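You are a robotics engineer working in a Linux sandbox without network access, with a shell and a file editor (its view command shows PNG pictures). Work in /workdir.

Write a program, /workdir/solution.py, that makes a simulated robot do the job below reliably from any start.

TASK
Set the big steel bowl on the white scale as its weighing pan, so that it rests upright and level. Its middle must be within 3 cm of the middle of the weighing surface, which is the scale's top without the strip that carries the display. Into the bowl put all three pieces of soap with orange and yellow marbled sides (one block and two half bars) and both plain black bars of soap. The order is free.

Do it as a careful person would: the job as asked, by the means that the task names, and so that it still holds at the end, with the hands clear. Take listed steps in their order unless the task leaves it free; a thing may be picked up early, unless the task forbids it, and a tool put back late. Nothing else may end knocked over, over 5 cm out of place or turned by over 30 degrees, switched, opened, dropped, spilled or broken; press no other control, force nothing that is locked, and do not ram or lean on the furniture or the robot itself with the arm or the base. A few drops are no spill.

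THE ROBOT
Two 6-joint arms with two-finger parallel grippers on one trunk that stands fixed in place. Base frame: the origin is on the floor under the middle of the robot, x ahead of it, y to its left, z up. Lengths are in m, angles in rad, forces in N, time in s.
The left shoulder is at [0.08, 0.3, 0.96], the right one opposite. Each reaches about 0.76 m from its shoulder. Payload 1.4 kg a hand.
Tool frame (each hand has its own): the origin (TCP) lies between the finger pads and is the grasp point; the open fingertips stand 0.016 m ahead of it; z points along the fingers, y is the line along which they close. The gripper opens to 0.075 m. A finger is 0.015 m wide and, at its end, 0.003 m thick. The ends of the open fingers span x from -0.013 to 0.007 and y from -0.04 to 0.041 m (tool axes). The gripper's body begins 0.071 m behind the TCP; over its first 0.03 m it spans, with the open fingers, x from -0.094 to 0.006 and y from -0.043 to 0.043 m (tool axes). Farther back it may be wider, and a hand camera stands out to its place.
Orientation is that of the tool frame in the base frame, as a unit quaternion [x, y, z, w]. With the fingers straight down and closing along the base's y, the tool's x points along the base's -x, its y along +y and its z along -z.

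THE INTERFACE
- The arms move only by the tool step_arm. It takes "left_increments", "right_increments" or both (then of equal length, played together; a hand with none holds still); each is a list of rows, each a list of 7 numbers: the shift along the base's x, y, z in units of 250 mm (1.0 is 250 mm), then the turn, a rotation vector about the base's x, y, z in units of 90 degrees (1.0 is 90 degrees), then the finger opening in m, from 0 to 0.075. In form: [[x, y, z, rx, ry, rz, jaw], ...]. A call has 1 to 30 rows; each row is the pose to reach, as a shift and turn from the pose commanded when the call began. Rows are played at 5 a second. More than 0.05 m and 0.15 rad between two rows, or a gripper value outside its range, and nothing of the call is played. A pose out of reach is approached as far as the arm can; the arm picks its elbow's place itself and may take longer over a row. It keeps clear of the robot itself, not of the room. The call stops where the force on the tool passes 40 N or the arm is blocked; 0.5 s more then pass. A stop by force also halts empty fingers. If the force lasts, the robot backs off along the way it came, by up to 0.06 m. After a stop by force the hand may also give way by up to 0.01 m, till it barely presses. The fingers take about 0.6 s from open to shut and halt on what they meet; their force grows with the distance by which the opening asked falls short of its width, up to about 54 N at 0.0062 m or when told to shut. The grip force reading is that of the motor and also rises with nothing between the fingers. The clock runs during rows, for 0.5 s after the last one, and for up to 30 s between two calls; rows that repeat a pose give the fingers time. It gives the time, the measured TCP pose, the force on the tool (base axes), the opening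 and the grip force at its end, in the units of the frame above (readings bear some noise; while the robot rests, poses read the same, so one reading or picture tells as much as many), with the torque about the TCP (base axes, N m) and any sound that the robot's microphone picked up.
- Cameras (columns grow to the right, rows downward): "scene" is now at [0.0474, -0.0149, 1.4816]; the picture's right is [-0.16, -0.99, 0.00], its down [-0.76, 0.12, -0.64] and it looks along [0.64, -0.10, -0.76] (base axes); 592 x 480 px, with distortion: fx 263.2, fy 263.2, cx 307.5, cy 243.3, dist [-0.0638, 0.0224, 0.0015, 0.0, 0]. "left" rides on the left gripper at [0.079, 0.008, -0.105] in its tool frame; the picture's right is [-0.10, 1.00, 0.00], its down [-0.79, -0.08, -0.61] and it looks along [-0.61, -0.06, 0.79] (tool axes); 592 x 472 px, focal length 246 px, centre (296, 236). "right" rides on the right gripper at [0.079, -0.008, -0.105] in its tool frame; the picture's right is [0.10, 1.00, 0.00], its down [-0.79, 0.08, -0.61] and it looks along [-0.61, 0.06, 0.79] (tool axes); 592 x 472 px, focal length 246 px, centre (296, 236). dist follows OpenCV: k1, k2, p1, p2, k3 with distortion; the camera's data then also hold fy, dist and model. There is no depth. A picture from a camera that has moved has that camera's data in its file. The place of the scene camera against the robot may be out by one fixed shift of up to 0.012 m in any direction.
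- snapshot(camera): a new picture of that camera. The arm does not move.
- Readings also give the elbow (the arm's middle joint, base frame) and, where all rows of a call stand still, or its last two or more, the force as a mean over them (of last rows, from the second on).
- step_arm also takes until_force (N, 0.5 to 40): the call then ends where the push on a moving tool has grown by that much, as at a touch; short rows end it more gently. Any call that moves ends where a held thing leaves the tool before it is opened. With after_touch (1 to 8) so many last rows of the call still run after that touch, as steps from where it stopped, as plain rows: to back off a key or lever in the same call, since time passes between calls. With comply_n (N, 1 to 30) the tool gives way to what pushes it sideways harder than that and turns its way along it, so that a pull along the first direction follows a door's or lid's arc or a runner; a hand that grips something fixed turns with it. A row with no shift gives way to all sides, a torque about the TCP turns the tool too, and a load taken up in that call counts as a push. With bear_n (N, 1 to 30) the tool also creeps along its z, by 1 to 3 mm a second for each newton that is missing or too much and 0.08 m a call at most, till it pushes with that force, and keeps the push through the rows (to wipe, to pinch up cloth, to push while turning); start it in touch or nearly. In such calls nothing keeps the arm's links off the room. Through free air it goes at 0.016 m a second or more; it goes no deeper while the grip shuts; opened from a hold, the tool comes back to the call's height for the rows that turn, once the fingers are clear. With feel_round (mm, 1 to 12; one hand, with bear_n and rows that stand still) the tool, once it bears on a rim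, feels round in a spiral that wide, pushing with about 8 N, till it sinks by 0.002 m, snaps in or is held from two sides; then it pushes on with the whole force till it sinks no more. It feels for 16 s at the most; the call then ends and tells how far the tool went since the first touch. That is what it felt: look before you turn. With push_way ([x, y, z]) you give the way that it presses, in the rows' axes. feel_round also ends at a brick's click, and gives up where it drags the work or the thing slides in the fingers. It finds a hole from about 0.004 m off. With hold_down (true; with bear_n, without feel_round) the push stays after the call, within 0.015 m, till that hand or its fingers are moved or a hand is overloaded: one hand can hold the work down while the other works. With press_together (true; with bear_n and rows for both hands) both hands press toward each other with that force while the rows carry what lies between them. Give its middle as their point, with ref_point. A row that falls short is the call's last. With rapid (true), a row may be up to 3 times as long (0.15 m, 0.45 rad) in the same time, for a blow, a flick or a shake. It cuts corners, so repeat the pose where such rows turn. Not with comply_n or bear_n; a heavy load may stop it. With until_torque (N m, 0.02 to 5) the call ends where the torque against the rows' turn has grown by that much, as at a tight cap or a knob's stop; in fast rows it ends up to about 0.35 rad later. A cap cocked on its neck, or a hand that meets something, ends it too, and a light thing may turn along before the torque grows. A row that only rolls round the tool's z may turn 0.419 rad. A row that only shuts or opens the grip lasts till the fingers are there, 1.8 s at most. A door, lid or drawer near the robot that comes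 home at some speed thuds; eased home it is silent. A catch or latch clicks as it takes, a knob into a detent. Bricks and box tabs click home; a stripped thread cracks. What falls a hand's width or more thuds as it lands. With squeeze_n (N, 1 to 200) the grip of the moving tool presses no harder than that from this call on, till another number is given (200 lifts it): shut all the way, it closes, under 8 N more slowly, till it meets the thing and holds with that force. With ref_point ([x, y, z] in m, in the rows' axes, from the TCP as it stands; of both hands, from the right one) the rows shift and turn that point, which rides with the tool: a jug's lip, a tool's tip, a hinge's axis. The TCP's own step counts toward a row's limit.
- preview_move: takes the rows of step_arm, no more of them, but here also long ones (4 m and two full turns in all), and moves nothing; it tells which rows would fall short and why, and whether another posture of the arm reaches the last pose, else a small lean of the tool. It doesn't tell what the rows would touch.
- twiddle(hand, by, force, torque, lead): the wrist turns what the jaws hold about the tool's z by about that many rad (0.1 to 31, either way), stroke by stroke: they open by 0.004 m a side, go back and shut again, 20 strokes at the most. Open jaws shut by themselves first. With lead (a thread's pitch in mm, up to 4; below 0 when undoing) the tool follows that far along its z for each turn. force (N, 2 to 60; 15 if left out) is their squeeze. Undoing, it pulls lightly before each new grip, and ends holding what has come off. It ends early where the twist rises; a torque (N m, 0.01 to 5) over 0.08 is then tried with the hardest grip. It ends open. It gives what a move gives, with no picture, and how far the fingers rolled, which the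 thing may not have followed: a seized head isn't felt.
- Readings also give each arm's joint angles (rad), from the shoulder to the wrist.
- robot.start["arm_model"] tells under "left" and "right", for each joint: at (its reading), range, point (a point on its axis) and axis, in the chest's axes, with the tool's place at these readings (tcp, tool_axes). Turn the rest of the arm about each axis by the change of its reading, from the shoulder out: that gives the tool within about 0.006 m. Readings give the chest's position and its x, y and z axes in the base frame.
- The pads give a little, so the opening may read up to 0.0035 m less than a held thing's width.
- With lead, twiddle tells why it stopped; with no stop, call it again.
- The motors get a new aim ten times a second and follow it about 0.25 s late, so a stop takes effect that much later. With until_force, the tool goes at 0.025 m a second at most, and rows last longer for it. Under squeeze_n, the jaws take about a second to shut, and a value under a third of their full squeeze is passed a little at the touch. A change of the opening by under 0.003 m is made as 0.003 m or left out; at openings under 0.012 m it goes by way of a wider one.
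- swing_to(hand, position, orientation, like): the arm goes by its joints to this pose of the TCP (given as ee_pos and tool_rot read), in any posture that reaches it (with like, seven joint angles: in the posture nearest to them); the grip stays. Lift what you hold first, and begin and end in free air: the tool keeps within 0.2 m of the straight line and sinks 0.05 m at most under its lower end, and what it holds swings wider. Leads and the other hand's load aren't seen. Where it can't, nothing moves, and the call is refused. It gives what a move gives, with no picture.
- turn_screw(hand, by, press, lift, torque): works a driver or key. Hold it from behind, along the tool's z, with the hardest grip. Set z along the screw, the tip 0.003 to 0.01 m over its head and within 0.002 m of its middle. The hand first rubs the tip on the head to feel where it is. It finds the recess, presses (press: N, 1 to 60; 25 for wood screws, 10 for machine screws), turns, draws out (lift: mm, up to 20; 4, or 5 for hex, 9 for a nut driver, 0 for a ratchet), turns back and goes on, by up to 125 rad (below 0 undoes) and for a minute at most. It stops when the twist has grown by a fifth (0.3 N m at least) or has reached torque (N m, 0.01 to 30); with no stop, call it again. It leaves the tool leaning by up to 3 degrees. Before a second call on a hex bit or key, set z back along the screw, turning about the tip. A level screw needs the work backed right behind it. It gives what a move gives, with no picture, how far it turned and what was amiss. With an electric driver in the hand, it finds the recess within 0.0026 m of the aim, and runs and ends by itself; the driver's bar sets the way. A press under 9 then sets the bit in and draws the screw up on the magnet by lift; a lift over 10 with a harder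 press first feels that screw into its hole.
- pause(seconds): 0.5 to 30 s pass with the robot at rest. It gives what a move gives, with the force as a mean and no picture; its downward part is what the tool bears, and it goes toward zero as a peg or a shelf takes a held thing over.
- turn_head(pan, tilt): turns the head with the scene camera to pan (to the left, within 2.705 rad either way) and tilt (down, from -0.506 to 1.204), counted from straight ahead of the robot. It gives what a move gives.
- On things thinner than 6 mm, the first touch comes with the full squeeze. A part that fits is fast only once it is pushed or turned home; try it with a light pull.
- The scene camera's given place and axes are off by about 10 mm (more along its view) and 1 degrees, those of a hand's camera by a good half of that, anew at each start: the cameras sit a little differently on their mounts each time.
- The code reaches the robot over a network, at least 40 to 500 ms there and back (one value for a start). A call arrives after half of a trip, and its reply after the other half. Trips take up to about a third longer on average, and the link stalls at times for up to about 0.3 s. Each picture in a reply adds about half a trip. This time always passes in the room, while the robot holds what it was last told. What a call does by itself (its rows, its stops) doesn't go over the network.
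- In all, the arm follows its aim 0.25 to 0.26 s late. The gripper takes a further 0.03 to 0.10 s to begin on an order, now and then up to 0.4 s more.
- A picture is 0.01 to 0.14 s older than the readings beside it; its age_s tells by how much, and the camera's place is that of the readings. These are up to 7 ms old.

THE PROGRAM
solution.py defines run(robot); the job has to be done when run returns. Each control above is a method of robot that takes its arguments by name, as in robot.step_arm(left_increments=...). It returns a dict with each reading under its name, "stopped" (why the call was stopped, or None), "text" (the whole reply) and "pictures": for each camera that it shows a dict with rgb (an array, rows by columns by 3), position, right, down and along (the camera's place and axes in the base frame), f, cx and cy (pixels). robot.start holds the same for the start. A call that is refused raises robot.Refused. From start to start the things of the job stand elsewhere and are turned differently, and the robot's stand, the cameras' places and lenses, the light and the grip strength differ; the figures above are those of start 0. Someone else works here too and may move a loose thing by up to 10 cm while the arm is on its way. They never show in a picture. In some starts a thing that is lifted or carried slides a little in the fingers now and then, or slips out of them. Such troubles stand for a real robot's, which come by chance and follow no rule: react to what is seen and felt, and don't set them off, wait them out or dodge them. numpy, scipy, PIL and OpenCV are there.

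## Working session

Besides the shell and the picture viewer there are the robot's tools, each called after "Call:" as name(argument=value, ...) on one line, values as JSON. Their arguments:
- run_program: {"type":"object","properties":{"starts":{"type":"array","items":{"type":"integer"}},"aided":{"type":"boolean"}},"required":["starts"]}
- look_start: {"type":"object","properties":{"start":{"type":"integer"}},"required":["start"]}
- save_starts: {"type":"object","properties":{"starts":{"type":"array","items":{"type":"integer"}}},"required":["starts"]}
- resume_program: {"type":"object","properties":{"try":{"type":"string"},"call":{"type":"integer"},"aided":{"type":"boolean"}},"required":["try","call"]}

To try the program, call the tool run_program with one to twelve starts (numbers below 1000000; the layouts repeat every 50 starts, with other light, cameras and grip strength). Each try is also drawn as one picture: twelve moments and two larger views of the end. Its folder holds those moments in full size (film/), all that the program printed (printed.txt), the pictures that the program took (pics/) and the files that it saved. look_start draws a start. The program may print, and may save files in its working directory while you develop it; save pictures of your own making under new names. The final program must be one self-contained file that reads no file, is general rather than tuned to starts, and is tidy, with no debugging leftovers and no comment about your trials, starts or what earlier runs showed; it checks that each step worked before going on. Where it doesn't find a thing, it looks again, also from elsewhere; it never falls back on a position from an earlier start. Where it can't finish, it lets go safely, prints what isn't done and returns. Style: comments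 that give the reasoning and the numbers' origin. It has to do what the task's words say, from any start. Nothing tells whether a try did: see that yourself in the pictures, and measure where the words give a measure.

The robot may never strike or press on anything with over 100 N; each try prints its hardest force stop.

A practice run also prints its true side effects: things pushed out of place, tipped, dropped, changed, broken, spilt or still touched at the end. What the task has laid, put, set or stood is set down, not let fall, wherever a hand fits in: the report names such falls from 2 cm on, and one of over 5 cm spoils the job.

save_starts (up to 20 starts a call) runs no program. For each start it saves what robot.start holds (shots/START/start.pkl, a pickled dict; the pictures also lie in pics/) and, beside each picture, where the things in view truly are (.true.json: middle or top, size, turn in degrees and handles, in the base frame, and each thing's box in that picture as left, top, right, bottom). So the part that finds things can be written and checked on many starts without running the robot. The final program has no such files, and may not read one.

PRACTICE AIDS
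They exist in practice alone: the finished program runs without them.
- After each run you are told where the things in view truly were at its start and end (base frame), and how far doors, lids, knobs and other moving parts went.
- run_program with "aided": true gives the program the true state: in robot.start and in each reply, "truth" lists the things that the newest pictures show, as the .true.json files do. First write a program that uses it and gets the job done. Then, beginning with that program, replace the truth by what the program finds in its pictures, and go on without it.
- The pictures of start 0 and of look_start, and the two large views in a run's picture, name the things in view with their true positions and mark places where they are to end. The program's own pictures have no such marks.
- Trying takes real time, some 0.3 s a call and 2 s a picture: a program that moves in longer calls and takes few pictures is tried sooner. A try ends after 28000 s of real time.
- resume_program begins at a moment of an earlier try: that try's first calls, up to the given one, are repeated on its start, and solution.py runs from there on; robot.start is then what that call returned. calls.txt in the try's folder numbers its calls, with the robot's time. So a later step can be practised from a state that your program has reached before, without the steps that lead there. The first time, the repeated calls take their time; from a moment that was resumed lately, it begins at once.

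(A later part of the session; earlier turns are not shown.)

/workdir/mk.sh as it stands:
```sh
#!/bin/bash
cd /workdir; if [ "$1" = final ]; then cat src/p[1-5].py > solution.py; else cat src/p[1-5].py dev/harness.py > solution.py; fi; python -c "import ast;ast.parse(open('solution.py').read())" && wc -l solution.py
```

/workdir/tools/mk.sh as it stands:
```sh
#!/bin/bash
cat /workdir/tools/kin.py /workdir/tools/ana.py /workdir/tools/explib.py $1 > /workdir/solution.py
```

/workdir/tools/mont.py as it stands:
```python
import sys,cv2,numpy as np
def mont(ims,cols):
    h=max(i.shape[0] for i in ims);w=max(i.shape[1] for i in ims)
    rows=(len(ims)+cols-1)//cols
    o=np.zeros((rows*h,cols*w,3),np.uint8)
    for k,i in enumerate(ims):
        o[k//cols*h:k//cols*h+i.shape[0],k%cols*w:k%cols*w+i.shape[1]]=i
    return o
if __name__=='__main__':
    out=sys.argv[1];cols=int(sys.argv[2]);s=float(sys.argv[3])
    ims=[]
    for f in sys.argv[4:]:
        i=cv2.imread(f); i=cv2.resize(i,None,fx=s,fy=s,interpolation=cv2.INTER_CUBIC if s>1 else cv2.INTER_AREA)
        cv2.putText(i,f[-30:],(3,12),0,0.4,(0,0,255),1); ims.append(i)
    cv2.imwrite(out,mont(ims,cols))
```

```bash
cd /workdir && cat src/p5.py; cat dev/harness.py; cat tools/dbg.sh; cat tools/show.py
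```

```text
# ------------------------------------------------------------------------------------- job

HEAD_POSES = ((0, 0.9), (0.3, 0.8), (-0.3, 0.8), (0, 1.1))     # pan and tilt


class Job:
    def __init__(self, robot):
        self.robot = robot
        self.arms = self.left, self.right = Arm(robot, 'left'), Arm(robot, 'right')
        self.room = Room()
        self.camera_shift = None                               # the head camera's error along its view
        self.views = {}                                        # the last one from each pose of the head
        self.carried = None                                    # the arm and kind of a piece taken since then
        self.setbacks = 0                                      # since the last step that worked
        self.attempts = dict.fromkeys(WANTED, 0)               # at each kind, since one went into the bowl

    @property
    def missing(self):
        """How many pieces of each kind are not in the bowl yet."""
        counts = {kind: WANTED[kind] - sum(piece.kind == kind for piece in self.room.pile) for kind in WANTED}
        return {kind: count for kind, count in counts.items() if count}

    @staticmethod
    def parking(arm):
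        """Beside the bench's work area and out of the head camera's view."""
        return vector(0.25, 0.5 * arm.side, 1.1), hand_axes(0.7 * arm.side, 0.6)

    def raise_arms(self):
        """The hands begin low before the bench, so they rise before they go sideways."""
        for arm in self.arms:
            x, y, _ = arm.reading[0]
            arm.play([(vector(x - 0.04, y, 1.02), hand_axes(0, 0.3)), (vector(x - 0.03, y, 1.12), hand_axes(0, 0.7)),
                      self.parking(arm)])

    def park(self):
        for arm in self.arms:
            if length(arm.pose[0] - self.parking(arm)[0]) > 0.07:
                if self.setbacks:
                    arm.back_out()
                arm.travel(*self.parking(arm), self.room)

    # ---------------------------------------------------------------------------- looking

    def judged(self, view):
        view.judge_colours(bench_grid(self.room.front + 0.02, 0.06, 0.02))
        return view

    def head_view(self, pan, tilt):
        self.robot.turn_head(pan=pan, tilt=tilt)
        view = View(self.robot.snapshot(camera='scene')['pictures']['scene'])
        view.axes = rotation(view.squaring_turn(np.full(3, 0.02))) @ view.axes       # it is about a degree off
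        if self.camera_shift is not None:
            view.position = view.position + self.camera_shift
        return view

    def find_station(self, view):
        """Find the bench's edge, the scale and the bowl. Tells whether all of them show."""
        room = self.room
        room.front = room.front or find_front(view)
        if room.front is None:
            return False
        self.judged(view)
        room.scale = room.scale or find_scale(view, room.front)
        bowl = room.scale and find_bowl(view, room)
        if not bowl:
            return False
        if self.camera_shift is None:
            self.camera_shift = range_error(view, room, bowl)
            view.position = view.position + self.camera_shift
            room.front, room.scale = find_front(view), refine_scale(view, room.scale)[0]
            bowl = refine_bowl(view, room, bowl, 0.008)[0]
        elif length(bowl.foot - room.pan) > 0.15 and refine_scale(view, room.scale)[1] < 0.5:
            room.scale = None                                  # it is uncovered, but not in its place
            return False
        room.put_bowl(bowl)
        return True

    def count_in(self, view, earlier):
        """Add the piece last carried to the pile, if it left the hand over the bowl and shows in it."""
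        room, (arm, kind), self.carried = self.room, self.carried, None
        x, y, z = arm.parted.mean(0)
        if room.bowl.outside(vector(x, y, min(z, room.bowl.rim[2]))) > 0.015:
            return
        # One more piece changes 5 % of the bowl's mouth or more; grain changes none of it.
        if earlier and view.change(earlier, room.bowl.rim + 0.11 * FLAT_CIRCLE) < 0.015:
            return
        # One that slipped may have bounced out again.
        if not self.setbacks or len(find_pieces(view, room, self.missing)) < sum(self.missing.values()):
            room.pile.append(resting_guess(kind, arm.parted, room))

    def survey(self):
        """Look over the bench with the hands out of the way, turning the head till everything shows."""
        self.park()
        room, sightings = self.room, []
        for pose in HEAD_POSES:
            view = self.head_view(*pose)
            if sightings or self.find_station(view):
                self.judged(view).hide(room.bowl.skin(), 2)
                if self.carried:
                    self.count_in(view, self.views.get(pose))
                self.views[pose] = view
                sightings.append(find_pieces(view, room, self.missing))
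                if len(sightings[-1]) == sum(self.missing.values()):
                    if room.first_view is None:
                        room.first_view, room.first_pieces = view, copy.deepcopy(sightings[-1])
                    break
        if not sightings:
            raise Setback('the scale and the bowl are not in sight')
        room.pieces = max(sightings, key=len)

    def scout(self):
        """Look along the bench with the hands' cameras for soap that is hidden from the head."""
        room = self.room
        for arm, stations in ((self.left, (0.55, 0.3, 0.1)), (self.right, (-0.5, -0.3, -0.1))):
            for y in stations:
                arm.travel(vector(room.front - 0.02, y, 1.1), hand_axes(0, 0.45), room)
                view = self.judged(arm.look())
                view.hide(room.bowl.skin(), 8)
                room.pieces = room.pieces or find_pieces(view, room, self.missing)
            self.park()
            if room.pieces:
                return
        raise Setback('no more of the soap is in sight')

    def accept(self, arm, name, fits, shift, vague):
        """A thing shows shifted, so the hand is off by the opposite. But one that shows well away from
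        its place may have been moved, so that is believed only once the head camera has looked again."""
        if not fits or length(shift) > (0.055 if self.setbacks or arm.holding else 3.3 * arm.doubt[:2].max()):
            raise Setback('the %s is not where it was seen' % name)
        if length(shift[:2]) > 0.015:                          # which can't be the joints' doing
            arm.covariance[6:8, 6:8] += np.outer(shift[:2], shift[:2])
        arm.learn(arm.slopes[:3], -shift, 0.001 ** 2 * np.eye(3) + np.outer(vague, vague))

    def sight_bowl(self, arm):
        """Set the arm's errors from the bowl's rim. Gives how far off the hand was."""
        view, bowl = arm.look(), self.room.bowl
        score, _, shift = arm.locate(bowl.rim, lambda centres, turns, blur: rim_score(view, centres, turns @ bowl.axes, blur))
        self.accept(arm, 'bowl', score > (0.22 if arm.holding else 0.27), shift, 0.01 * (bowl.rim - view.position))
        return length(shift)

    def sight_piece(self, arm, piece, first=False):
        """Set the arm's errors and the piece's yaw from a close view. Gives the angle it has turned by."""
        view, ways = self.judged(arm.look()), [(piece.size, 0)]
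        if first and piece.bottom < self.room.level_at(piece.centre) + 0.005:
            # From afar the two short sides are easily mixed up, most of all on an upright piece.
            upright = piece.size[2] == piece.size.max()
            ways.append((piece.size[[1, 0, 2]], 0) if upright else (piece.size[[0, 2, 1]], 0.08))
        fits = []
        for size, discount in ways:
            centre = vector(*piece.centre[:2], piece.bottom + size[2] / 2)
            score, turned, shift = arm.locate(centre, lambda centres, turns, blur: box_score(
                view, colour_of(piece.kind), centres, turns @ piece.axes, size, blur))
            fits.append((score - discount, turned, shift, centre, size))
        score, turned, shift, centre, size = max(fits, key=lambda fit: fit[0])
        self.accept(arm, piece.kind, score > 0.4, shift, 0.045 * (centre - view.position))
        piece.centre, piece.yaw, piece.size = centre, piece.yaw + turned, size
        return turned

    # --------------------------------------------------------------------------- the bowl

    def bowl_goal(self):
        """The pan's middle. If that is at the end of the left arm's reach, up to 14 mm nearer."""
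        far = length((self.room.pan - shoulder(1))[:2])
        return Bowl(self.room.pan - (np.clip(0.3 * (far - 0.62), 0, 0.014), 0, 0))

    def bowl_is_set(self):
        """Within 23 mm of the middle: 3 cm are allowed, and the pictures may be 5 mm out."""
        return length(self.room.bowl.foot - self.room.pan) < 0.023

    def set_bowl(self):
        arm, room = self.right, self.room
        take, put, tilt = plan_carry(arm, room.bowl, self.bowl_goal())
        grip = rim_grip(room.bowl, take, tilt)
        arm.set_opening(OPEN)
        arm.travel(*grip.pose(0.08), room)
        for _ in range(3):
            arm.move(*grip.pose(0.08))
            if self.sight_bowl(arm) < 0.005:
                break
        arm.approach(*grip.pose(0.04))
        arm.approach(*grip.pose())
        arm.take(room.bowl.skin(), grip.width)
        arm.move(*grip.pose(up=room.pan[2] - room.bowl.foot[2] + 0.03), 0.01, 0.005)
        grip = rim_grip(self.bowl_goal(), put, tilt)
        for tries_left in (2, 1, 0):
            arm.move(*grip.pose(up=0.025), 0.015, 0.003)
            # The bowl's weight alone is worth 11 mm of lag. Relieved of it, the arm springs forward.
            arm.feel(-UP, 0.045, 0.012)
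            arm.move(*grip.pose(up=arm.pose[0][2] - grip.position[2]), 0.008)
            # Now that its height is known, the head camera can tell where the bowl is.
            room.put_bowl(self.bowl_goal())
            self.find_station(self.head_view(*HEAD_POSES[0]))
            miss = (self.bowl_goal().foot - room.bowl.foot) * (1, 1, 0)
            if length(miss) < 0.006 or not tries_left:
                break
            arm.move(*grip.pose(up=0.025), 0.015, 0.01)
            grip.position += miss
        arm.let_go()
        arm.play([(arm.aim[0] + 0.09 * grip.back, arm.aim[1])], 0.015)

    # --------------------------------------------------------------------------- the soap

    def next_piece(self):
        """The top piece of the first kind that is wanted: the block, which would fall farthest
        if it toppled, needs the empty bowl, and the flat black bars lie best on top.
        A kind that has failed twice waits, as another piece may be in its way."""
        if not self.room.pieces:
            self.scout()
        return min(self.room.pieces,
                   key=lambda piece: (self.attempts[piece.kind] // 2, list(WANTED).index(piece.kind), -piece.top))

    def pick(self, arm, piece, grip):
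        room = self.room
        arm.set_opening(OPEN)
        # The first look is from higher up, as the arm may come to rest 2 cm off.
        arm.travel(*arm.eased(*grip.pose(STAND_OFF, 0.025)), room)
        size, turned = piece.size, self.sight_piece(arm, piece, first=True)
        grip.turn(piece.centre, turned)
        if abs(turned) > 0.1 or (piece.size != size).any():
            grip = plan_transfer(arm, room, piece)
            arm.travel(*arm.eased(*grip.pose(STAND_OFF, 0.025)), room)
            grip.turn(piece.centre, self.sight_piece(arm, piece))
        arm.move(*grip.pose(STAND_OFF), tolerance=0.004)
        grip.turn(piece.centre, self.sight_piece(arm, piece))
        arm.opening = opening_for(grip.width)
        for _ in range(3):
            arm.approach(*grip.pose(NEAR))
            grip.turn(piece.centre, self.sight_piece(arm, piece))
            if abs((grip.pose(NEAR)[0] - arm.pose[0]) @ grip.axes[:, 1]) < 0.004:
                break
        arm.approach(*grip.pose(NEAR / 2))
        arm.approach(*grip.pose())
        arm.take(piece.skin(), grip.width)
        room.pieces.remove(piece)
        self.carried = arm, piece.kind
        arm.move(*grip.pose(STAND_OFF, 0.006), 0.01, 0.006)

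    def lay(self, arm):
        room = self.room
        lay = plan_lay(arm, room, arm.load, arm.held_width)
        lowest = placed(arm.load, *lay.pose())[:, 2].min()
        above = arm.eased(*lay.pose((room.bowl.foot[2] + RIM_HEIGHT + 0.02 - lowest) / lay.back[2]))
        arm.travel(*above, room)
        for _ in range(2):
            arm.move(*above, tolerance=0.004)
            if self.sight_bowl(arm) < 0.006:
                break
        # The last part of the way in is played straight on, so that no joint reverses before the feeling.
        arm.move(*lay.pose(FEEL_FROM + 0.015))
        arm.play([(arm.aim[0] - 0.015 * lay.back, arm.aim[1])], 0.01)
        pressed = arm.feel(-lay.back, (arm.pose[0] - lay.position) @ lay.back + room_below(room, lay, arm.load))
        arm.let_go(pressed * lay.back)
        arm.move(*lay.pose(FEEL_FROM), 0.01, 0.02)
        arm.move(*above, 0.015, 0.02)

    def transfer(self):
        piece = self.next_piece()
        self.attempts[piece.kind] += 1
        arms = [self.left] if piece.centre[1] > self.room.bowl.foot[1] + 0.1 else self.arms
        grip, arm = min(((plan_transfer(arm, self.room, piece), arm) for arm in arms), key=lambda way: way[0].cost)
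        self.pick(arm, piece, grip)
        self.lay(arm)
        self.attempts[piece.kind] = 0

    def undone(self):
        """What is left to do, in words."""
        left = ['%d of the %s pieces not known to be in the bowl' % (count, kind) for kind, count in self.missing.items()]
        return left if self.room.bowl and self.bowl_is_set() else ['the bowl not in the middle of the scale'] + left

    def step(self):
        """Look, and do the next thing. Tells whether there was nothing left to do."""
        self.survey()
        if not self.bowl_is_set():
            self.set_bowl()
        elif self.missing:
            self.transfer()
        else:
            return True
        self.setbacks = 0
        return False


def run(robot):
    job = Job(robot)
    job.raise_arms()
    for _ in range(30):                                        # seven rounds do it if nothing goes wrong
        try:
            if job.step():
                print('The bowl stands on the scale with all five pieces of soap in it.')
                return
        except (Setback, robot.Refused) as setback:
            print('Looking again, because %s.' % setback)
            job.setbacks += 1
            if job.setbacks > 6:
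                break
    try:
        job.park()
    except (Setback, robot.Refused) as setback:
        print('The hands could not be parked, because %s.' % setback)
    print('Not done: %s.' % '; '.join(job.undone()))


# ---- development harness (not part of the final program)
import pickle, time as _time, traceback as _tb
np.set_printoptions(precision=3, suppress=True, linewidth=200)
LOG = []; ST = dict(calls=0, truth=None, t=0)
def P(*a):
    print('[%d|%.0f]' % (ST['calls'], ST['t']), *a, file=DBG); DBG.flush()
DBG = open('debug.txt', 'w')
def mm(v): return np.round(np.array(v) * 1000).astype(int)
def dg(v): return np.round(np.degrees(v), 1)
class Spy:
    def __init__(s, r): s.r = r; s.start = r.start; s.Refused = r.Refused; ST['truth'] = r.start.get('truth')
    def __getattr__(s, name):
        def call(**k):
            a = getattr(s.r, name)(**k); ST['calls'] += 1; ST['t'] = a.get('time', ST['t'])
            if name == 'snapshot':
                ST['truth'] = a.get('truth'); ST['pic'] = list(a['pictures'].values())[0]
            extra = [l for l in a['text'].split('\n') if name != 'snapshot' and l.strip() and not any(k in l for k in ('ee_pos','tool_rot','ft_force','wrist_torque','gripper_width','grasp_force','joint angles','elbow','chest','head pan','joints allow','time:','mean force','stops so far'))]
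            if extra or a.get('stopped'): P('   !!', a.get('stopped'), [l.split('can: ')[-1] for l in extra])
            return a
        return call
def tru(*names):
    return [(o['name'][:14], mm(o.get('centre', o.get('top'))).tolist(), o.get('yaw'), o.get('tilt')) for o in ST['truth'] or [] if any(n in o['name'] for n in names)]
def wrap(owner, name, before=None, after=None):
    f = getattr(owner, name) if owner else globals()[name]
    def g(*a, **k):
        c = before(*a, **k) if before else None
        r = f(*a, **k)
        if after: after(r, c, *a, **k)
        return r
    if owner: setattr(owner, name, g)
    else: globals()[name] = g
def pose_txt(p, R):
    z = R[:, 2]; return 'p%s head %.0f tilt %.0f bank %.0f' % (mm(p), np.degrees(np.arctan2(-R[1, 0] + z[1], -R[0, 0] + z[0])), np.degrees(np.arccos(-z[2])), np.degrees(np.arcsin(R[2, 1])))
def snap(x):
    r = x[0] if isinstance(x, tuple) else x
    v, r.first_view = r.first_view, None
    try: return copy.deepcopy(x)
    finally: r.first_view = v
def _survey(r, c, j):
    R = j.room
    P('SURVEY', *(['pan', mm(R.pan), 'yaw', dg(R.scale.yaw), 'front', mm(R.front - R.pan[0])] if ST['calls'] < 10 else []), 'pile', len(R.pile), 'bowl', mm(R.bowl.foot - R.pan), ' '.join('%s%s%d/%d' % (p.kind[-8:].strip()[:4], mm(p.centre - R.pan * (1, 1, 0)).tolist(), int(np.degrees(p.yaw) % 180), int(p.size[2] * 1000)) for p in R.pieces).replace(', ', ','))
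    if ST['truth'] and (ST['calls'] < 10 or j.setbacks or not j.missing or not R.pile): P('   truth', ' '.join('%s%s%s' % (o[0][:3] + o[0][-1], o[1], (int(o[2]), o[3])) for o in tru('bowl', 'pan', 'marbled', 'tar')).replace(', ', ','))
    LOG.append(dict(what='survey', pic=ST['pic'], truth=ST['truth'], room=snap(R), shift=j.camera_shift, axes=ST['axes'], call=ST['calls']))
wrap(Job, 'survey', after=_survey)
wrap(Job, 'head_view', after=lambda v, c, *a: ST.update(axes=v.axes))
def _st(r, c, j, view):
    if j.right.holding or not r:
        P('   station', r, j.room.bowl and j.room.scale and mm(j.room.bowl.foot - j.room.pan), 'goal', j.room.scale and mm(j.bowl_goal().foot - j.room.pan), tru('bowl')); LOG.append(dict(what='survey', label='held' if r else 'lost', pic=ST['pic'], truth=ST['truth'], room=snap(j.room), shift=j.camera_shift, axes=ST['axes'], call=ST['calls']))
wrap(Job, 'find_station', after=_st)
def _look(v, c, arm, *a):
    ST['look'] = dict(pic=ST['pic'], truth=ST['truth'], position=v.position, axes=v.axes, seen=np.packbits(v.seen > 0), pose=arm.pose, reading=arm.reading, call=ST['calls'], fits=[], load=arm.load, width=arm.width)
wrap(Arm, 'look', after=_look)
def _loc(r, c, arm, pivot, score):
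    ST['look']['fits'].append((pivot, *r))
wrap(Arm, 'locate', after=_loc)
def _pre(j, arm, piece=None): return snap((j.room, piece))
def _sight(name):
    f = getattr(Job, name)
    def g(j, arm, *a, **k):
        c = snap((j.room, a[0] if a else None))
        try: return f(j, arm, *a, **k)
        finally: P('  ', name[6:], ' '.join('%.2f%s%d' % (x[1], mm(x[3]), round(dg(x[2]))) for x in ST['look']['fits']), 'err', mm(arm.pose[0] - arm.reading[0]), dg(turn_between(arm.reading[1], arm.pose[1]))); LOG.append(dict(ST['look'], what=name, room=c[0], piece=c[1], arm=arm.name))
    setattr(Job, name, g)
_sight('sight_bowl'); _sight('sight_piece')
wrap(None, 'plan_transfer', after=lambda g, c, arm, room, piece, *a: P('GRIP', piece.kind, 'rel', mm(g.position - piece.centre), pose_txt(g.position, g.axes), 'w', mm(g.width), 'back', g.back, 'cost %.3f' % g.cost))
wrap(Job, 'lay', before=lambda *a: ST.update(lay=1), after=lambda *a: ST.update(lay=0))
def _lay(l, c, arm, room, load, *a):
    if len(arm.load): P('LAY', pose_txt(l.position - room.bowl.foot, l.axes), 'mid', mm(l.position + l.axes @ load.mean(0) - room.bowl.foot), 'back', l.back, 'cost %.3f' % l.cost); ST['layplan'] = l
wrap(None, 'plan_lay', after=_lay)
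wrap(None, 'plan_carry', after=lambda r, c, *a: P('CARRY', dg(r)))
def _move(r, c, arm, p, R, *a, **k):
    MOVES.append(([length(p - q) for q in ST.pop('mv')], length(p - c), arm.holding, a[:1] == (0.01,) and len(a) == 1))
    if length(p - arm.pose[0]) > 0.005: P('   move miss', mm(p - arm.pose[0]), 'lead', mm(arm.aim[0] - arm.reading[0]), 'slack', mm(arm.slack(p, R)))
MOVES = []; PLAYS = []
wrap(Arm, 'move', before=lambda arm, *a, **k: (ST.update(mv=[]), arm.pose[0])[1], after=_move)
def _play(r, c, arm, *a, **k):
    if 'trace' in ST: ST['trace'].append((arm.reading[0], arm.aim[0]))
    PLAYS.append((arm.side, joints_for(arm.side, *arm.aim)[0], joints_for(arm.side, *arm.reading)[0], arm.holding, 'trace' in ST, ST['calls'], arm.aim[0] - arm.reading[0]))
    if 'mv' in ST: ST['mv'].append(arm.pose[0])
wrap(Arm, 'play', after=_play)
def _feel(r, c, arm, way, *a, **k):
    T, C = np.array(ST.pop('trace')).transpose(1, 0, 2); lag = (C - T) @ way; l = ST.get('layplan')
    P('   feel', mm(r), 'lags', ' '.join(map(str, mm(lag[1:] - lag[0]))), 'side', mm((T[-1] - T[0]) - way * ((T[-1] - T[0]) @ way)), *(['above plan', mm((arm.pose[0] - l.position) @ l.back), 'range', mm(a[0] - FEEL_FROM)] if ST.get('lay') else []))
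wrap(Arm, 'feel', before=lambda arm, *a, **k: ST.update(trace=[(arm.reading[0], arm.aim[0])]), after=_feel)
def peek(arm, label):
    if PEEK:
        arm.robot.snapshot(camera=arm.name); LOG.append(dict(what='peek', label=label, pic=ST['pic'], truth=ST['truth'], pose=arm.pose, call=ST['calls'], load=arm.load, camera=(arm.camera_at, arm.camera_axes), width=arm.width))
        if ST['truth']:
            near = sorted(tru('marbled', 'tar') if arm.name == 'left' else tru('bowl'), key=lambda o: length(np.array(o[1]) / 1000 - arm.pose[0]))[:1]
            bowl = tru('bowl'); rel = np.array(bowl[0][1]) - (0, 0, 62) if bowl and label != 'took' and arm.name == 'left' else 0
            mid = arm.pose[0] + arm.pose[1] @ arm.load.mean(0) if arm.holding else None
            P('   peek', label, *[(o[0][:3], (np.array(o[1]) - rel).tolist(), *o[2:]) for o in near], *(['believed', mm(mid - ST['job'].room.bowl.foot), 'bowl', bowl[0][1:]] if label == 'release' and bowl and arm.name == 'left' else []))
wrap(Arm, 'take', after=lambda r, c, arm, *a: (P('   took', mm(arm.width)), peek(arm, 'took')))
wrap(Arm, 'let_go', before=lambda arm, *a: peek(arm, 'release'), after=lambda r, c, arm, *a: peek(arm, 'released'))
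_step = Job.step
def step(j):
    ST['job'] = j
    try: return _step(j)
    except Exception as e:
        P('SETBACK', e, [f.name for f in _tb.extract_tb(e.__traceback__) if f.name not in ('g', 'step')], [mm(a.pose[0]).tolist() for a in j.arms]); ST.pop('trace', 0); ST['lay'] = 0; raise
Job.step = step
_run = run
def run(robot):
    global PEEK
    PEEK = bool(robot.start.get('truth')); t0 = _time.process_time()
    try: _run(Spy(robot))
    finally:
        P('END cpu %.0f' % (_time.process_time() - t0))
        for e in LOG:
            for k in ('room', 'piece'):
                if e.get(k) is not None: e[k] = flat(e[k])
        pickle.dump(LOG, open('log.pkl', 'wb')); pickle.dump((MOVES, PLAYS), open('moves.pkl', 'wb'))
def flat(o):
    if isinstance(o, (Room, Box, Bowl)): return {'_c': type(o).__name__, **{k: flat(v) for k, v in o.__dict__.items()}}
    return [flat(x) for x in o] if isinstance(o, list) else o
#!/bin/bash
# usage: dbg.sh RUNGLOB [regex]
for d in /workdir/runs/$1; do echo "== ${d##*/}"; grep -E "${2:-.}" $d/debug.txt | sed -E 's/\|[0-9]+\]/]/; s/ +/ /g; s/\[ /[/g; s/, /,/g' | cut -c1-${3:-200}; done
exec(open('/workdir/tools/lib.py').read())
L=[e for d in sorted(glob.glob('/workdir/runs/'+sys.argv[1])) for e in log(d)]
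L=[e for e in L if eval(sys.argv[2],dict(e,w=e['what'],l=e.get('label')))] if len(sys.argv)>2 else L
if len(sys.argv)>3:L=eval('L['+sys.argv[3]+']')
cols=int(sys.argv[4]) if len(sys.argv)>4 else 4;s=min(1,1500/cols/592)
cv2.imwrite('/workdir/view/a.png',mont([cv2.resize(picture(e),None,fx=s,fy=s,interpolation=cv2.INTER_AREA) for e in L],cols));print(len(L))
```

```bash
cd /workdir && ./mk.sh && cat tools/lib.py && cat /tmp/ed.py
```

```text
1518 solution.py
import sys,pickle,json,glob,time
sys.path.insert(0,'/workdir/tools')
from mont import mont
src=''.join(open(f).read() for f in sorted(glob.glob('/workdir/src/p?.py')))
open('/tmp/cat.py','w').write(src);exec(compile(src,'/tmp/cat.py','exec'))
np.set_printoptions(precision=3,suppress=True,linewidth=200)
def start(n): return pickle.load(open(f'/workdir/shots/{n}/start.pkl','rb'))
def truth(n):
    d=json.load(open(f'/workdir/shots/{n}/pics/000_scene.true.json'));return d if isinstance(d,list) else d['things']
def T(t,name): return [o for o in t if name in o['name']]
def bgr(v,s=1,g=1):
    return cv2.resize((255*np.clip(v.rgb[...,::-1],0,1)**g).astype(np.uint8),None,fx=s,fy=s,interpolation=cv2.INTER_CUBIC)
def seg(im,v,A,B,col,s=1):
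    a,b=[((v.pixels(np.array(P))+.5)*s-.5)*16 for P in(A,B)]
    for p,q in zip(a,b):
        if abs(np.r_[p,q]).max()<1e6:cv2.line(im,tuple(map(int,p)),tuple(map(int,q)),col,1,cv2.LINE_AA,4)
E12=[(a,b) for a in range(8) for b in range(a+1,8) if bin(a^b).count('1')==1]
def drawbox(im,v,b,col,s=1):
    C=b.corners();seg(im,v,C[[a for a,_ in E12]],C[[a for _,a in E12]],col,s)
def drawrim(im,v,foot,col,s=1):
    a=np.linspace(0,2*np.pi,80)
    for r in(RIM_OUTER,RIM_INNER):
        P=vector(r*np.cos(a),r*np.sin(a),RIM_HEIGHT)+foot;seg(im,v,P[:-1:2],P[1::2],col,s)
def true_room(t,bowl_on=True):
    pan=np.array(T(t,'pan')[0]['top']);o=pan*[1,1,0];k=[x for x in t if x['name']=='marbled soap bar'][0]
    P=[Box('marbled block',k['centre'],np.radians(k['yaw']+28+90),[.044,.036,.089]),
       Box('marbled half bar',o+[-.066,.29,.916],np.radians(72),[.091,.023,.038]),Box('marbled half bar',o+[-.067,.289,.879],np.radians(72),[.091,.023,.038]),
       Box('black bar',o+[-.022,.147,.9005],np.pi/2,[.088,.058,.027]),Box('black bar',o+[-.026,.141,.8735],np.pi/2,[.088,.058,.027])]
    b=np.array(T(t,'bowl')[0]['centre'])
    r=Room();r.front,r.scale,r.bowl,r.pieces=pan[0]-.114,Box('scale',o+[.018,0,.869],0,SCALE),Bowl(pan if bowl_on else [b[0],b[1],BENCH]),P;return r
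def true_stock(pan):
    o=pan*[1,1,0];return [Box('',o+[.016,.312,.901],0,[.06,.108,.082]),Box('',o+[.136,.444,.893],0,[.3,.09,.066]),Box('',o+[.205,.229,.893],0,[.3,.088,.066]),Box('',o+[.22,.34,.893],0,[.3,.09,.066])]
class Fake:
    def __init__(s,n): s.start=start(n)
def describe(R):
    z=R[:,2];return f'tilt {np.degrees(np.arccos(-z[2])):.0f}'
def parked():
    out=[]
    for d in sorted(glob.glob('/workdir/runs/012_start*')):
        L=pickle.load(open(d+'/log.pkl','rb'));n=int(d.split('start')[1]);out.append((n,L['scene']['pictures']['scene']))
    for n in(1,5,15):
        L=pickle.load(open(f'/workdir/runs/007_start{n}/log.pkl','rb'))
        out.append((n,[e for e in L[1:] if 'scene' in e.get('pictures',{})][0]['pictures']['scene']))
    return out
def unflat(o):
    if isinstance(o,dict) and '_c' in o:
        r=object.__new__(globals()[o['_c']]);r.__dict__.update({'Bowl':{'axes':np.eye(3)},'Room':{'first_view':None}}.get(o['_c'],{}));r.__dict__.update({k:unflat(v) for k,v in o.items() if k!='_c'});return r
    return [unflat(x) for x in o] if isinstance(o,list) else o
def log(d):
    L=pickle.load(open(d+'/log.pkl','rb'))
    for e in L:
        e['run']=d
        for k in('room','piece'):
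            if k in e:e[k]=unflat(e[k])
    return L
def view_of(e):
    if e['what']=='survey':
        v=View(e['pic']);v.axes=e.get('axes',v.axes);v.position=v.position+(0 if e['shift'] is None else e['shift']);return v
    if e['what']=='peek':
        p,R=e['pose'];return View(e['pic'],p+R@e['camera'][0],R@e['camera'][1])
    v=View(e['pic'],e['position'],e['axes']);v.seen=np.unpackbits(e['seen'])[:v.seen.size].reshape(v.seen.shape).astype(np.float32);return v
def drawpose(im,v,c,R,size,col,s=1):
    C=placed(CORNERS*size,c,R);seg(im,v,C[[a for a,_ in E12]],C[[a for _,a in E12]],col,s)
def drawring(im,v,c,R,col,s=1):
    a=np.linspace(0,2*np.pi,120)
    for r in(RIM_OUTER,RIM_INNER):
        P=placed(vector(r*np.cos(a),r*np.sin(a),0),c,R);k=((P-v.position)@v.axes)[:,2]>0.02;k=k[:-1:2]&k[1::2];seg(im,v,P[:-1:2][k],P[1::2][k],col,s)
def picture(e):
    v=view_of(e);im=bgr(v,1,0.8)
    if e['what']=='survey':
        im=bgr(v,2);r=e['room'];drawrim(im,v,r.bowl.foot,(0,255,0),2);drawbox(im,v,r.scale,(0,0,255),2)
        for b in r.pieces:drawbox(im,v,b,(255,0,0),2)
        c=(v.pixels(r.pan+[0,0.1,0])*2).astype(int);im=im[max(0,c[1]-260):c[1]+212,max(0,c[0]-296):c[0]+296]
    elif e['what']=='peek':
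        if len(e['load']):
            for q in v.pixels(placed(e['load'],*e['pose'])).astype(int):cv2.circle(im,tuple(map(int,q)),1,(255,0,0),-1)
    else:
        im[v.seen<.5]=im[v.seen<.5]*.6+(60,0,60)
        if e['fits']:
            k=int(np.argmax([f[1]-.0 for f in e['fits']]));pv,sc,tu,sh=e['fits'][k][:4]
            if e['what']=='sight_bowl':drawring(im,v,pv,e['room'].bowl.axes,(0,0,255));drawring(im,v,pv+sh,e['room'].bowl.axes,(0,255,0))
            else:
                p=e['piece'];sz=p.size if not k else p.size[[1,0,2] if p.size[2]>.08 else [0,2,1]];drawpose(im,v,pv,p.axes,sz,(0,0,255));drawpose(im,v,pv+sh,about(2,p.yaw+tu),sz,(0,255,0))
            cv2.putText(im,'%.2f'%sc,(3,40),0,.6,(0,255,255),2)
    cv2.putText(im,'%s %d %s'%(e['run'][-9:],e['call'],e.get('label',e['what'])),(3,18),0,.6,(0,255,255),2)
    return im
def sub(f,a,b):
    f='/workdir/'+f;s=open(f).read();assert s.count(a)==1,(f,a,s.count(a));open(f,'w').write(s.replace(a,b))
def between(f,a,b,new):
    f='/workdir/'+f;s=open(f).read();assert s.count(a)==1,(f,a,s.count(a));i=s.index(a);j=s.index(b,i) if b else len(s);open(f,'w').write(s[:i]+new+s[j:])
```

Call:
run_program(starts=[6,17,34], aided=true)

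```text
start 6: the program ran to its end; ended at 494 s after 283 calls; force stops 0; side effects: none; picture: runs/018_start6/film.png
truly, at the start (base frame, m): steel mixing bowl middle [0.575, -0.256, 0.922], turned 0.0 degrees; kitchen scale pan top [0.562, 0.02, 0.878], turned 90.0 degrees; marbled soap half bar middle [0.496, 0.31, 0.916], turned -90.0 degrees; marbled soap half bar middle [0.495, 0.309, 0.879], turned -90.0 degrees; marbled soap bar middle [0.494, 0.442, 0.904], turned 173.0 degrees; tar soap bar middle [0.54, 0.167, 0.9], turned -90.0 degrees; tar soap bar middle [0.536, 0.161, 0.873], turned -90.0 degrees; plain soap bar middle [0.577, 0.34, 0.9], turned -90.0 degrees; plain soap bar middle [0.577, 0.341, 0.873], turned -90.0 degrees; plain soap bar middle [0.579, 0.323, 0.929], turned -90.0 degrees; soap crumb middle [0.57, 0.225, 0.861], turned -82.0 degrees; clay soap bar middle [0.558, 0.464, 0.893], turned -90.0 degrees; charcoal soap bar middle [0.629, 0.249, 0.893], turned -90.0 degrees; clay soap bar middle [0.58, 0.464, 0.893], turned -90.0 degrees; sage soap bar middle [0.645, 0.36, 0.893], turned -90.0 degrees; rose soap bar middle [0.602, 0.465, 0.893], turned -90.0 degrees
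truly, at the end (base frame, m): steel mixing bowl middle [0.556, 0.025, 0.94], turned -1.0 degrees; marbled soap half bar middle [0.529, -0.003, 0.903], turned 151.0 degrees; marbled soap half bar middle [0.568, 0.054, 0.91], turned 165.0 degrees; marbled soap bar middle [0.554, 0.03, 0.902], turned 51.0 degrees; tar soap bar middle [0.547, 0.016, 0.938], turned -26.0 degrees; tar soap bar middle [0.551, 0.015, 0.965], turned -25.0 degrees; clay soap bar middle [0.558, 0.464, 0.893], turned -90.0 degrees; clay soap bar middle [0.58, 0.464, 0.893], turned -90.0 degrees; rose soap bar middle [0.602, 0.465, 0.893], turned -90.0 degrees; plain soap bar middle [0.579, 0.323, 0.929], turned -90.0 degrees; plain soap bar middle [0.577, 0.34, 0.9], turned -90.0 degrees; rose soap bar middle [0.622, 0.464, 0.892], turned -90.0 degrees; plain soap bar middle [0.577, 0.341, 0.873], turned -90.0 degrees
truly, parts that move: press lever turns from 0 (shut) to 90 (open) degrees: -0 at the start, -0 to -0 on the way, -0 at the end; press ram slides from 0 (shut) to 38 (open) mm: -0 at the start, -0 to -0 on the way, -0 at the end; kitchen scale tare button slides from 0 (shut) to 2 (open) mm: -0 at the start, -0 to -0 on the way, -0 at the end
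The bowl stands on the scale with all five pieces of soap in it.

start 17: the program ran to its end; ended at 462 s after 327 calls; force stops 0; side effects: none; picture: runs/018_start17/film.png
truly, at the start (base frame, m): steel mixing bowl middle [0.64, -0.31, 0.922], turned -90.0 degrees; kitchen scale pan top [0.612, -0.08, 0.878], turned 90.0 degrees; marbled soap half bar middle [0.546, 0.21, 0.916], turned -90.0 degrees; marbled soap half bar middle [0.545, 0.209, 0.879], turned -90.0 degrees; marbled soap bar middle [0.534, 0.304, 0.904], turned 164.0 degrees; tar soap bar middle [0.59, 0.067, 0.9], turned -90.0 degrees; tar soap bar middle [0.586, 0.061, 0.873], turned -90.0 degrees; clay soap bar middle [0.608, 0.364, 0.893], turned -90.0 degrees; plain soap bar middle [0.627, 0.241, 0.873], turned -90.0 degrees; plain soap bar middle [0.627, 0.24, 0.9], turned -90.0 degrees; clay soap bar middle [0.63, 0.364, 0.893], turned -90.0 degrees; plain soap bar middle [0.629, 0.223, 0.929], turned -90.0 degrees; rose soap bar middle [0.652, 0.365, 0.893], turned -90.0 degrees; rose soap bar middle [0.672, 0.364, 0.892], turned -90.0 degrees; sage soap bar middle [0.695, 0.26, 0.893], turned -90.0 degrees; rose soap bar middle [0.695, 0.364, 0.892], turned -90.0 degrees
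truly, at the end (base frame, m): steel mixing bowl middle [0.607, -0.084, 0.94], turned -84.0 degrees; marbled soap half bar middle [0.571, -0.102, 0.932], turned 64.0 degrees; marbled soap bar middle [0.596, -0.099, 0.902], turned 51.0 degrees; tar soap bar middle [0.643, -0.082, 0.94], turned -23.0 degrees; tar soap bar middle [0.556, -0.057, 0.956], turned -26.0 degrees; clay soap bar middle [0.609, 0.363, 0.893], turned -87.0 degrees; clay soap bar middle [0.631, 0.364, 0.893], turned -88.0 degrees
truly, parts that move: kitchen scale tare button slides from 0 (shut) to 2 (open) mm: -0 at the start, -0 to -0 on the way, -0 at the end; press lever turns from 0 (shut) to 90 (open) degrees: -0 at the start, -0 to -0 on the way, -0 at the end; press ram slides from 0 (shut) to 38 (open) mm: -0 at the start, -0 to -0 on the way, -0 at the end
Looking again, because the marbled half bar is not where it was seen.
The bowl stands on the scale with all five pieces of soap in it.

start 34: the program ran to its end; ended at 884 s after 429 calls; force stops 0; side effects: clay soap tipped; clay soap tipped; clay soap was pushed out of place; clay soap was pushed out of place; picture: runs/018_start34/film.png
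truly, at the start (base frame, m): steel mixing bowl middle [0.641, -0.394, 0.922], turned -89.0 degrees; kitchen scale pan top [0.612, -0.13, 0.878], turned 90.0 degrees; marbled soap half bar middle [0.546, 0.16, 0.916], turned -90.0 degrees; marbled soap half bar middle [0.545, 0.159, 0.879], turned -90.0 degrees; marbled soap bar middle [0.538, 0.314, 0.904], turned -138.0 degrees; tar soap bar middle [0.59, 0.017, 0.9], turned -90.0 degrees; tar soap bar middle [0.586, 0.011, 0.873], turned -90.0 degrees; clay soap bar middle [0.608, 0.314, 0.893], turned -90.0 degrees; clay soap bar middle [0.63, 0.314, 0.893], turned -90.0 degrees; plain soap bar middle [0.627, 0.191, 0.873], turned -90.0 degrees; plain soap bar middle [0.627, 0.19, 0.9], turned -90.0 degrees; rose soap bar middle [0.652, 0.315, 0.893], turned -90.0 degrees; plain soap bar middle [0.629, 0.173, 0.929], turned -90.0 degrees; rose soap bar middle [0.672, 0.314, 0.892], turned -90.0 degrees; rose soap bar middle [0.695, 0.314, 0.892], turned -90.0 degrees; sage soap bar middle [0.695, 0.21, 0.893], turned -90.0 degrees
truly, at the end (base frame, m): steel mixing bowl middle [0.609, -0.123, 0.94], turned -73.0 degrees; kitchen scale pan top [0.612, -0.13, 0.878], turned 90.0 degrees; marbled soap half bar middle [0.588, -0.097, 0.928], turned -139.0 degrees; marbled soap half bar middle [0.604, -0.164, 0.943], turned 169.0 degrees; marbled soap bar middle [0.621, -0.136, 0.902], turned 140.0 degrees; tar soap bar middle [0.551, 0.111, 0.875], turned -88.0 degrees; tar soap bar middle [0.586, 0.01, 0.873], turned -89.0 degrees
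truly, parts that move: press lever turns from 0 (shut) to 90 (open) degrees: -0 at the start, -0 to -0 on the way, -0 at the end; press ram slides from 0 (shut) to 38 (open) mm: -0 at the start, -0 to -0 on the way, -0 at the end; kitchen scale tare button slides from 0 (shut) to 2 (open) mm: -0 at the start, -0 to -0 on the way, -0 at the end
Looking again, because the load slipped out of the fingers.
Looking again, because something is in the hand's way.
Looking again, because the load slipped out of the fingers.
Looking again, because the black bar is not where it was seen.
Looking again, because the black bar is not where it was seen.
Looking again, because the load slipped out of the fingers.
Looking again, because the bowl is not where it was seen.
Looking again, because the bowl is not where it was seen.
Looking again, because the black bar is not where it was seen.
Looking again, because the black bar is not where it was seen.
Looking again, because the black bar is not where it was seen.
Not done: 2 of the black bar pieces not known to be in the bowl.
```

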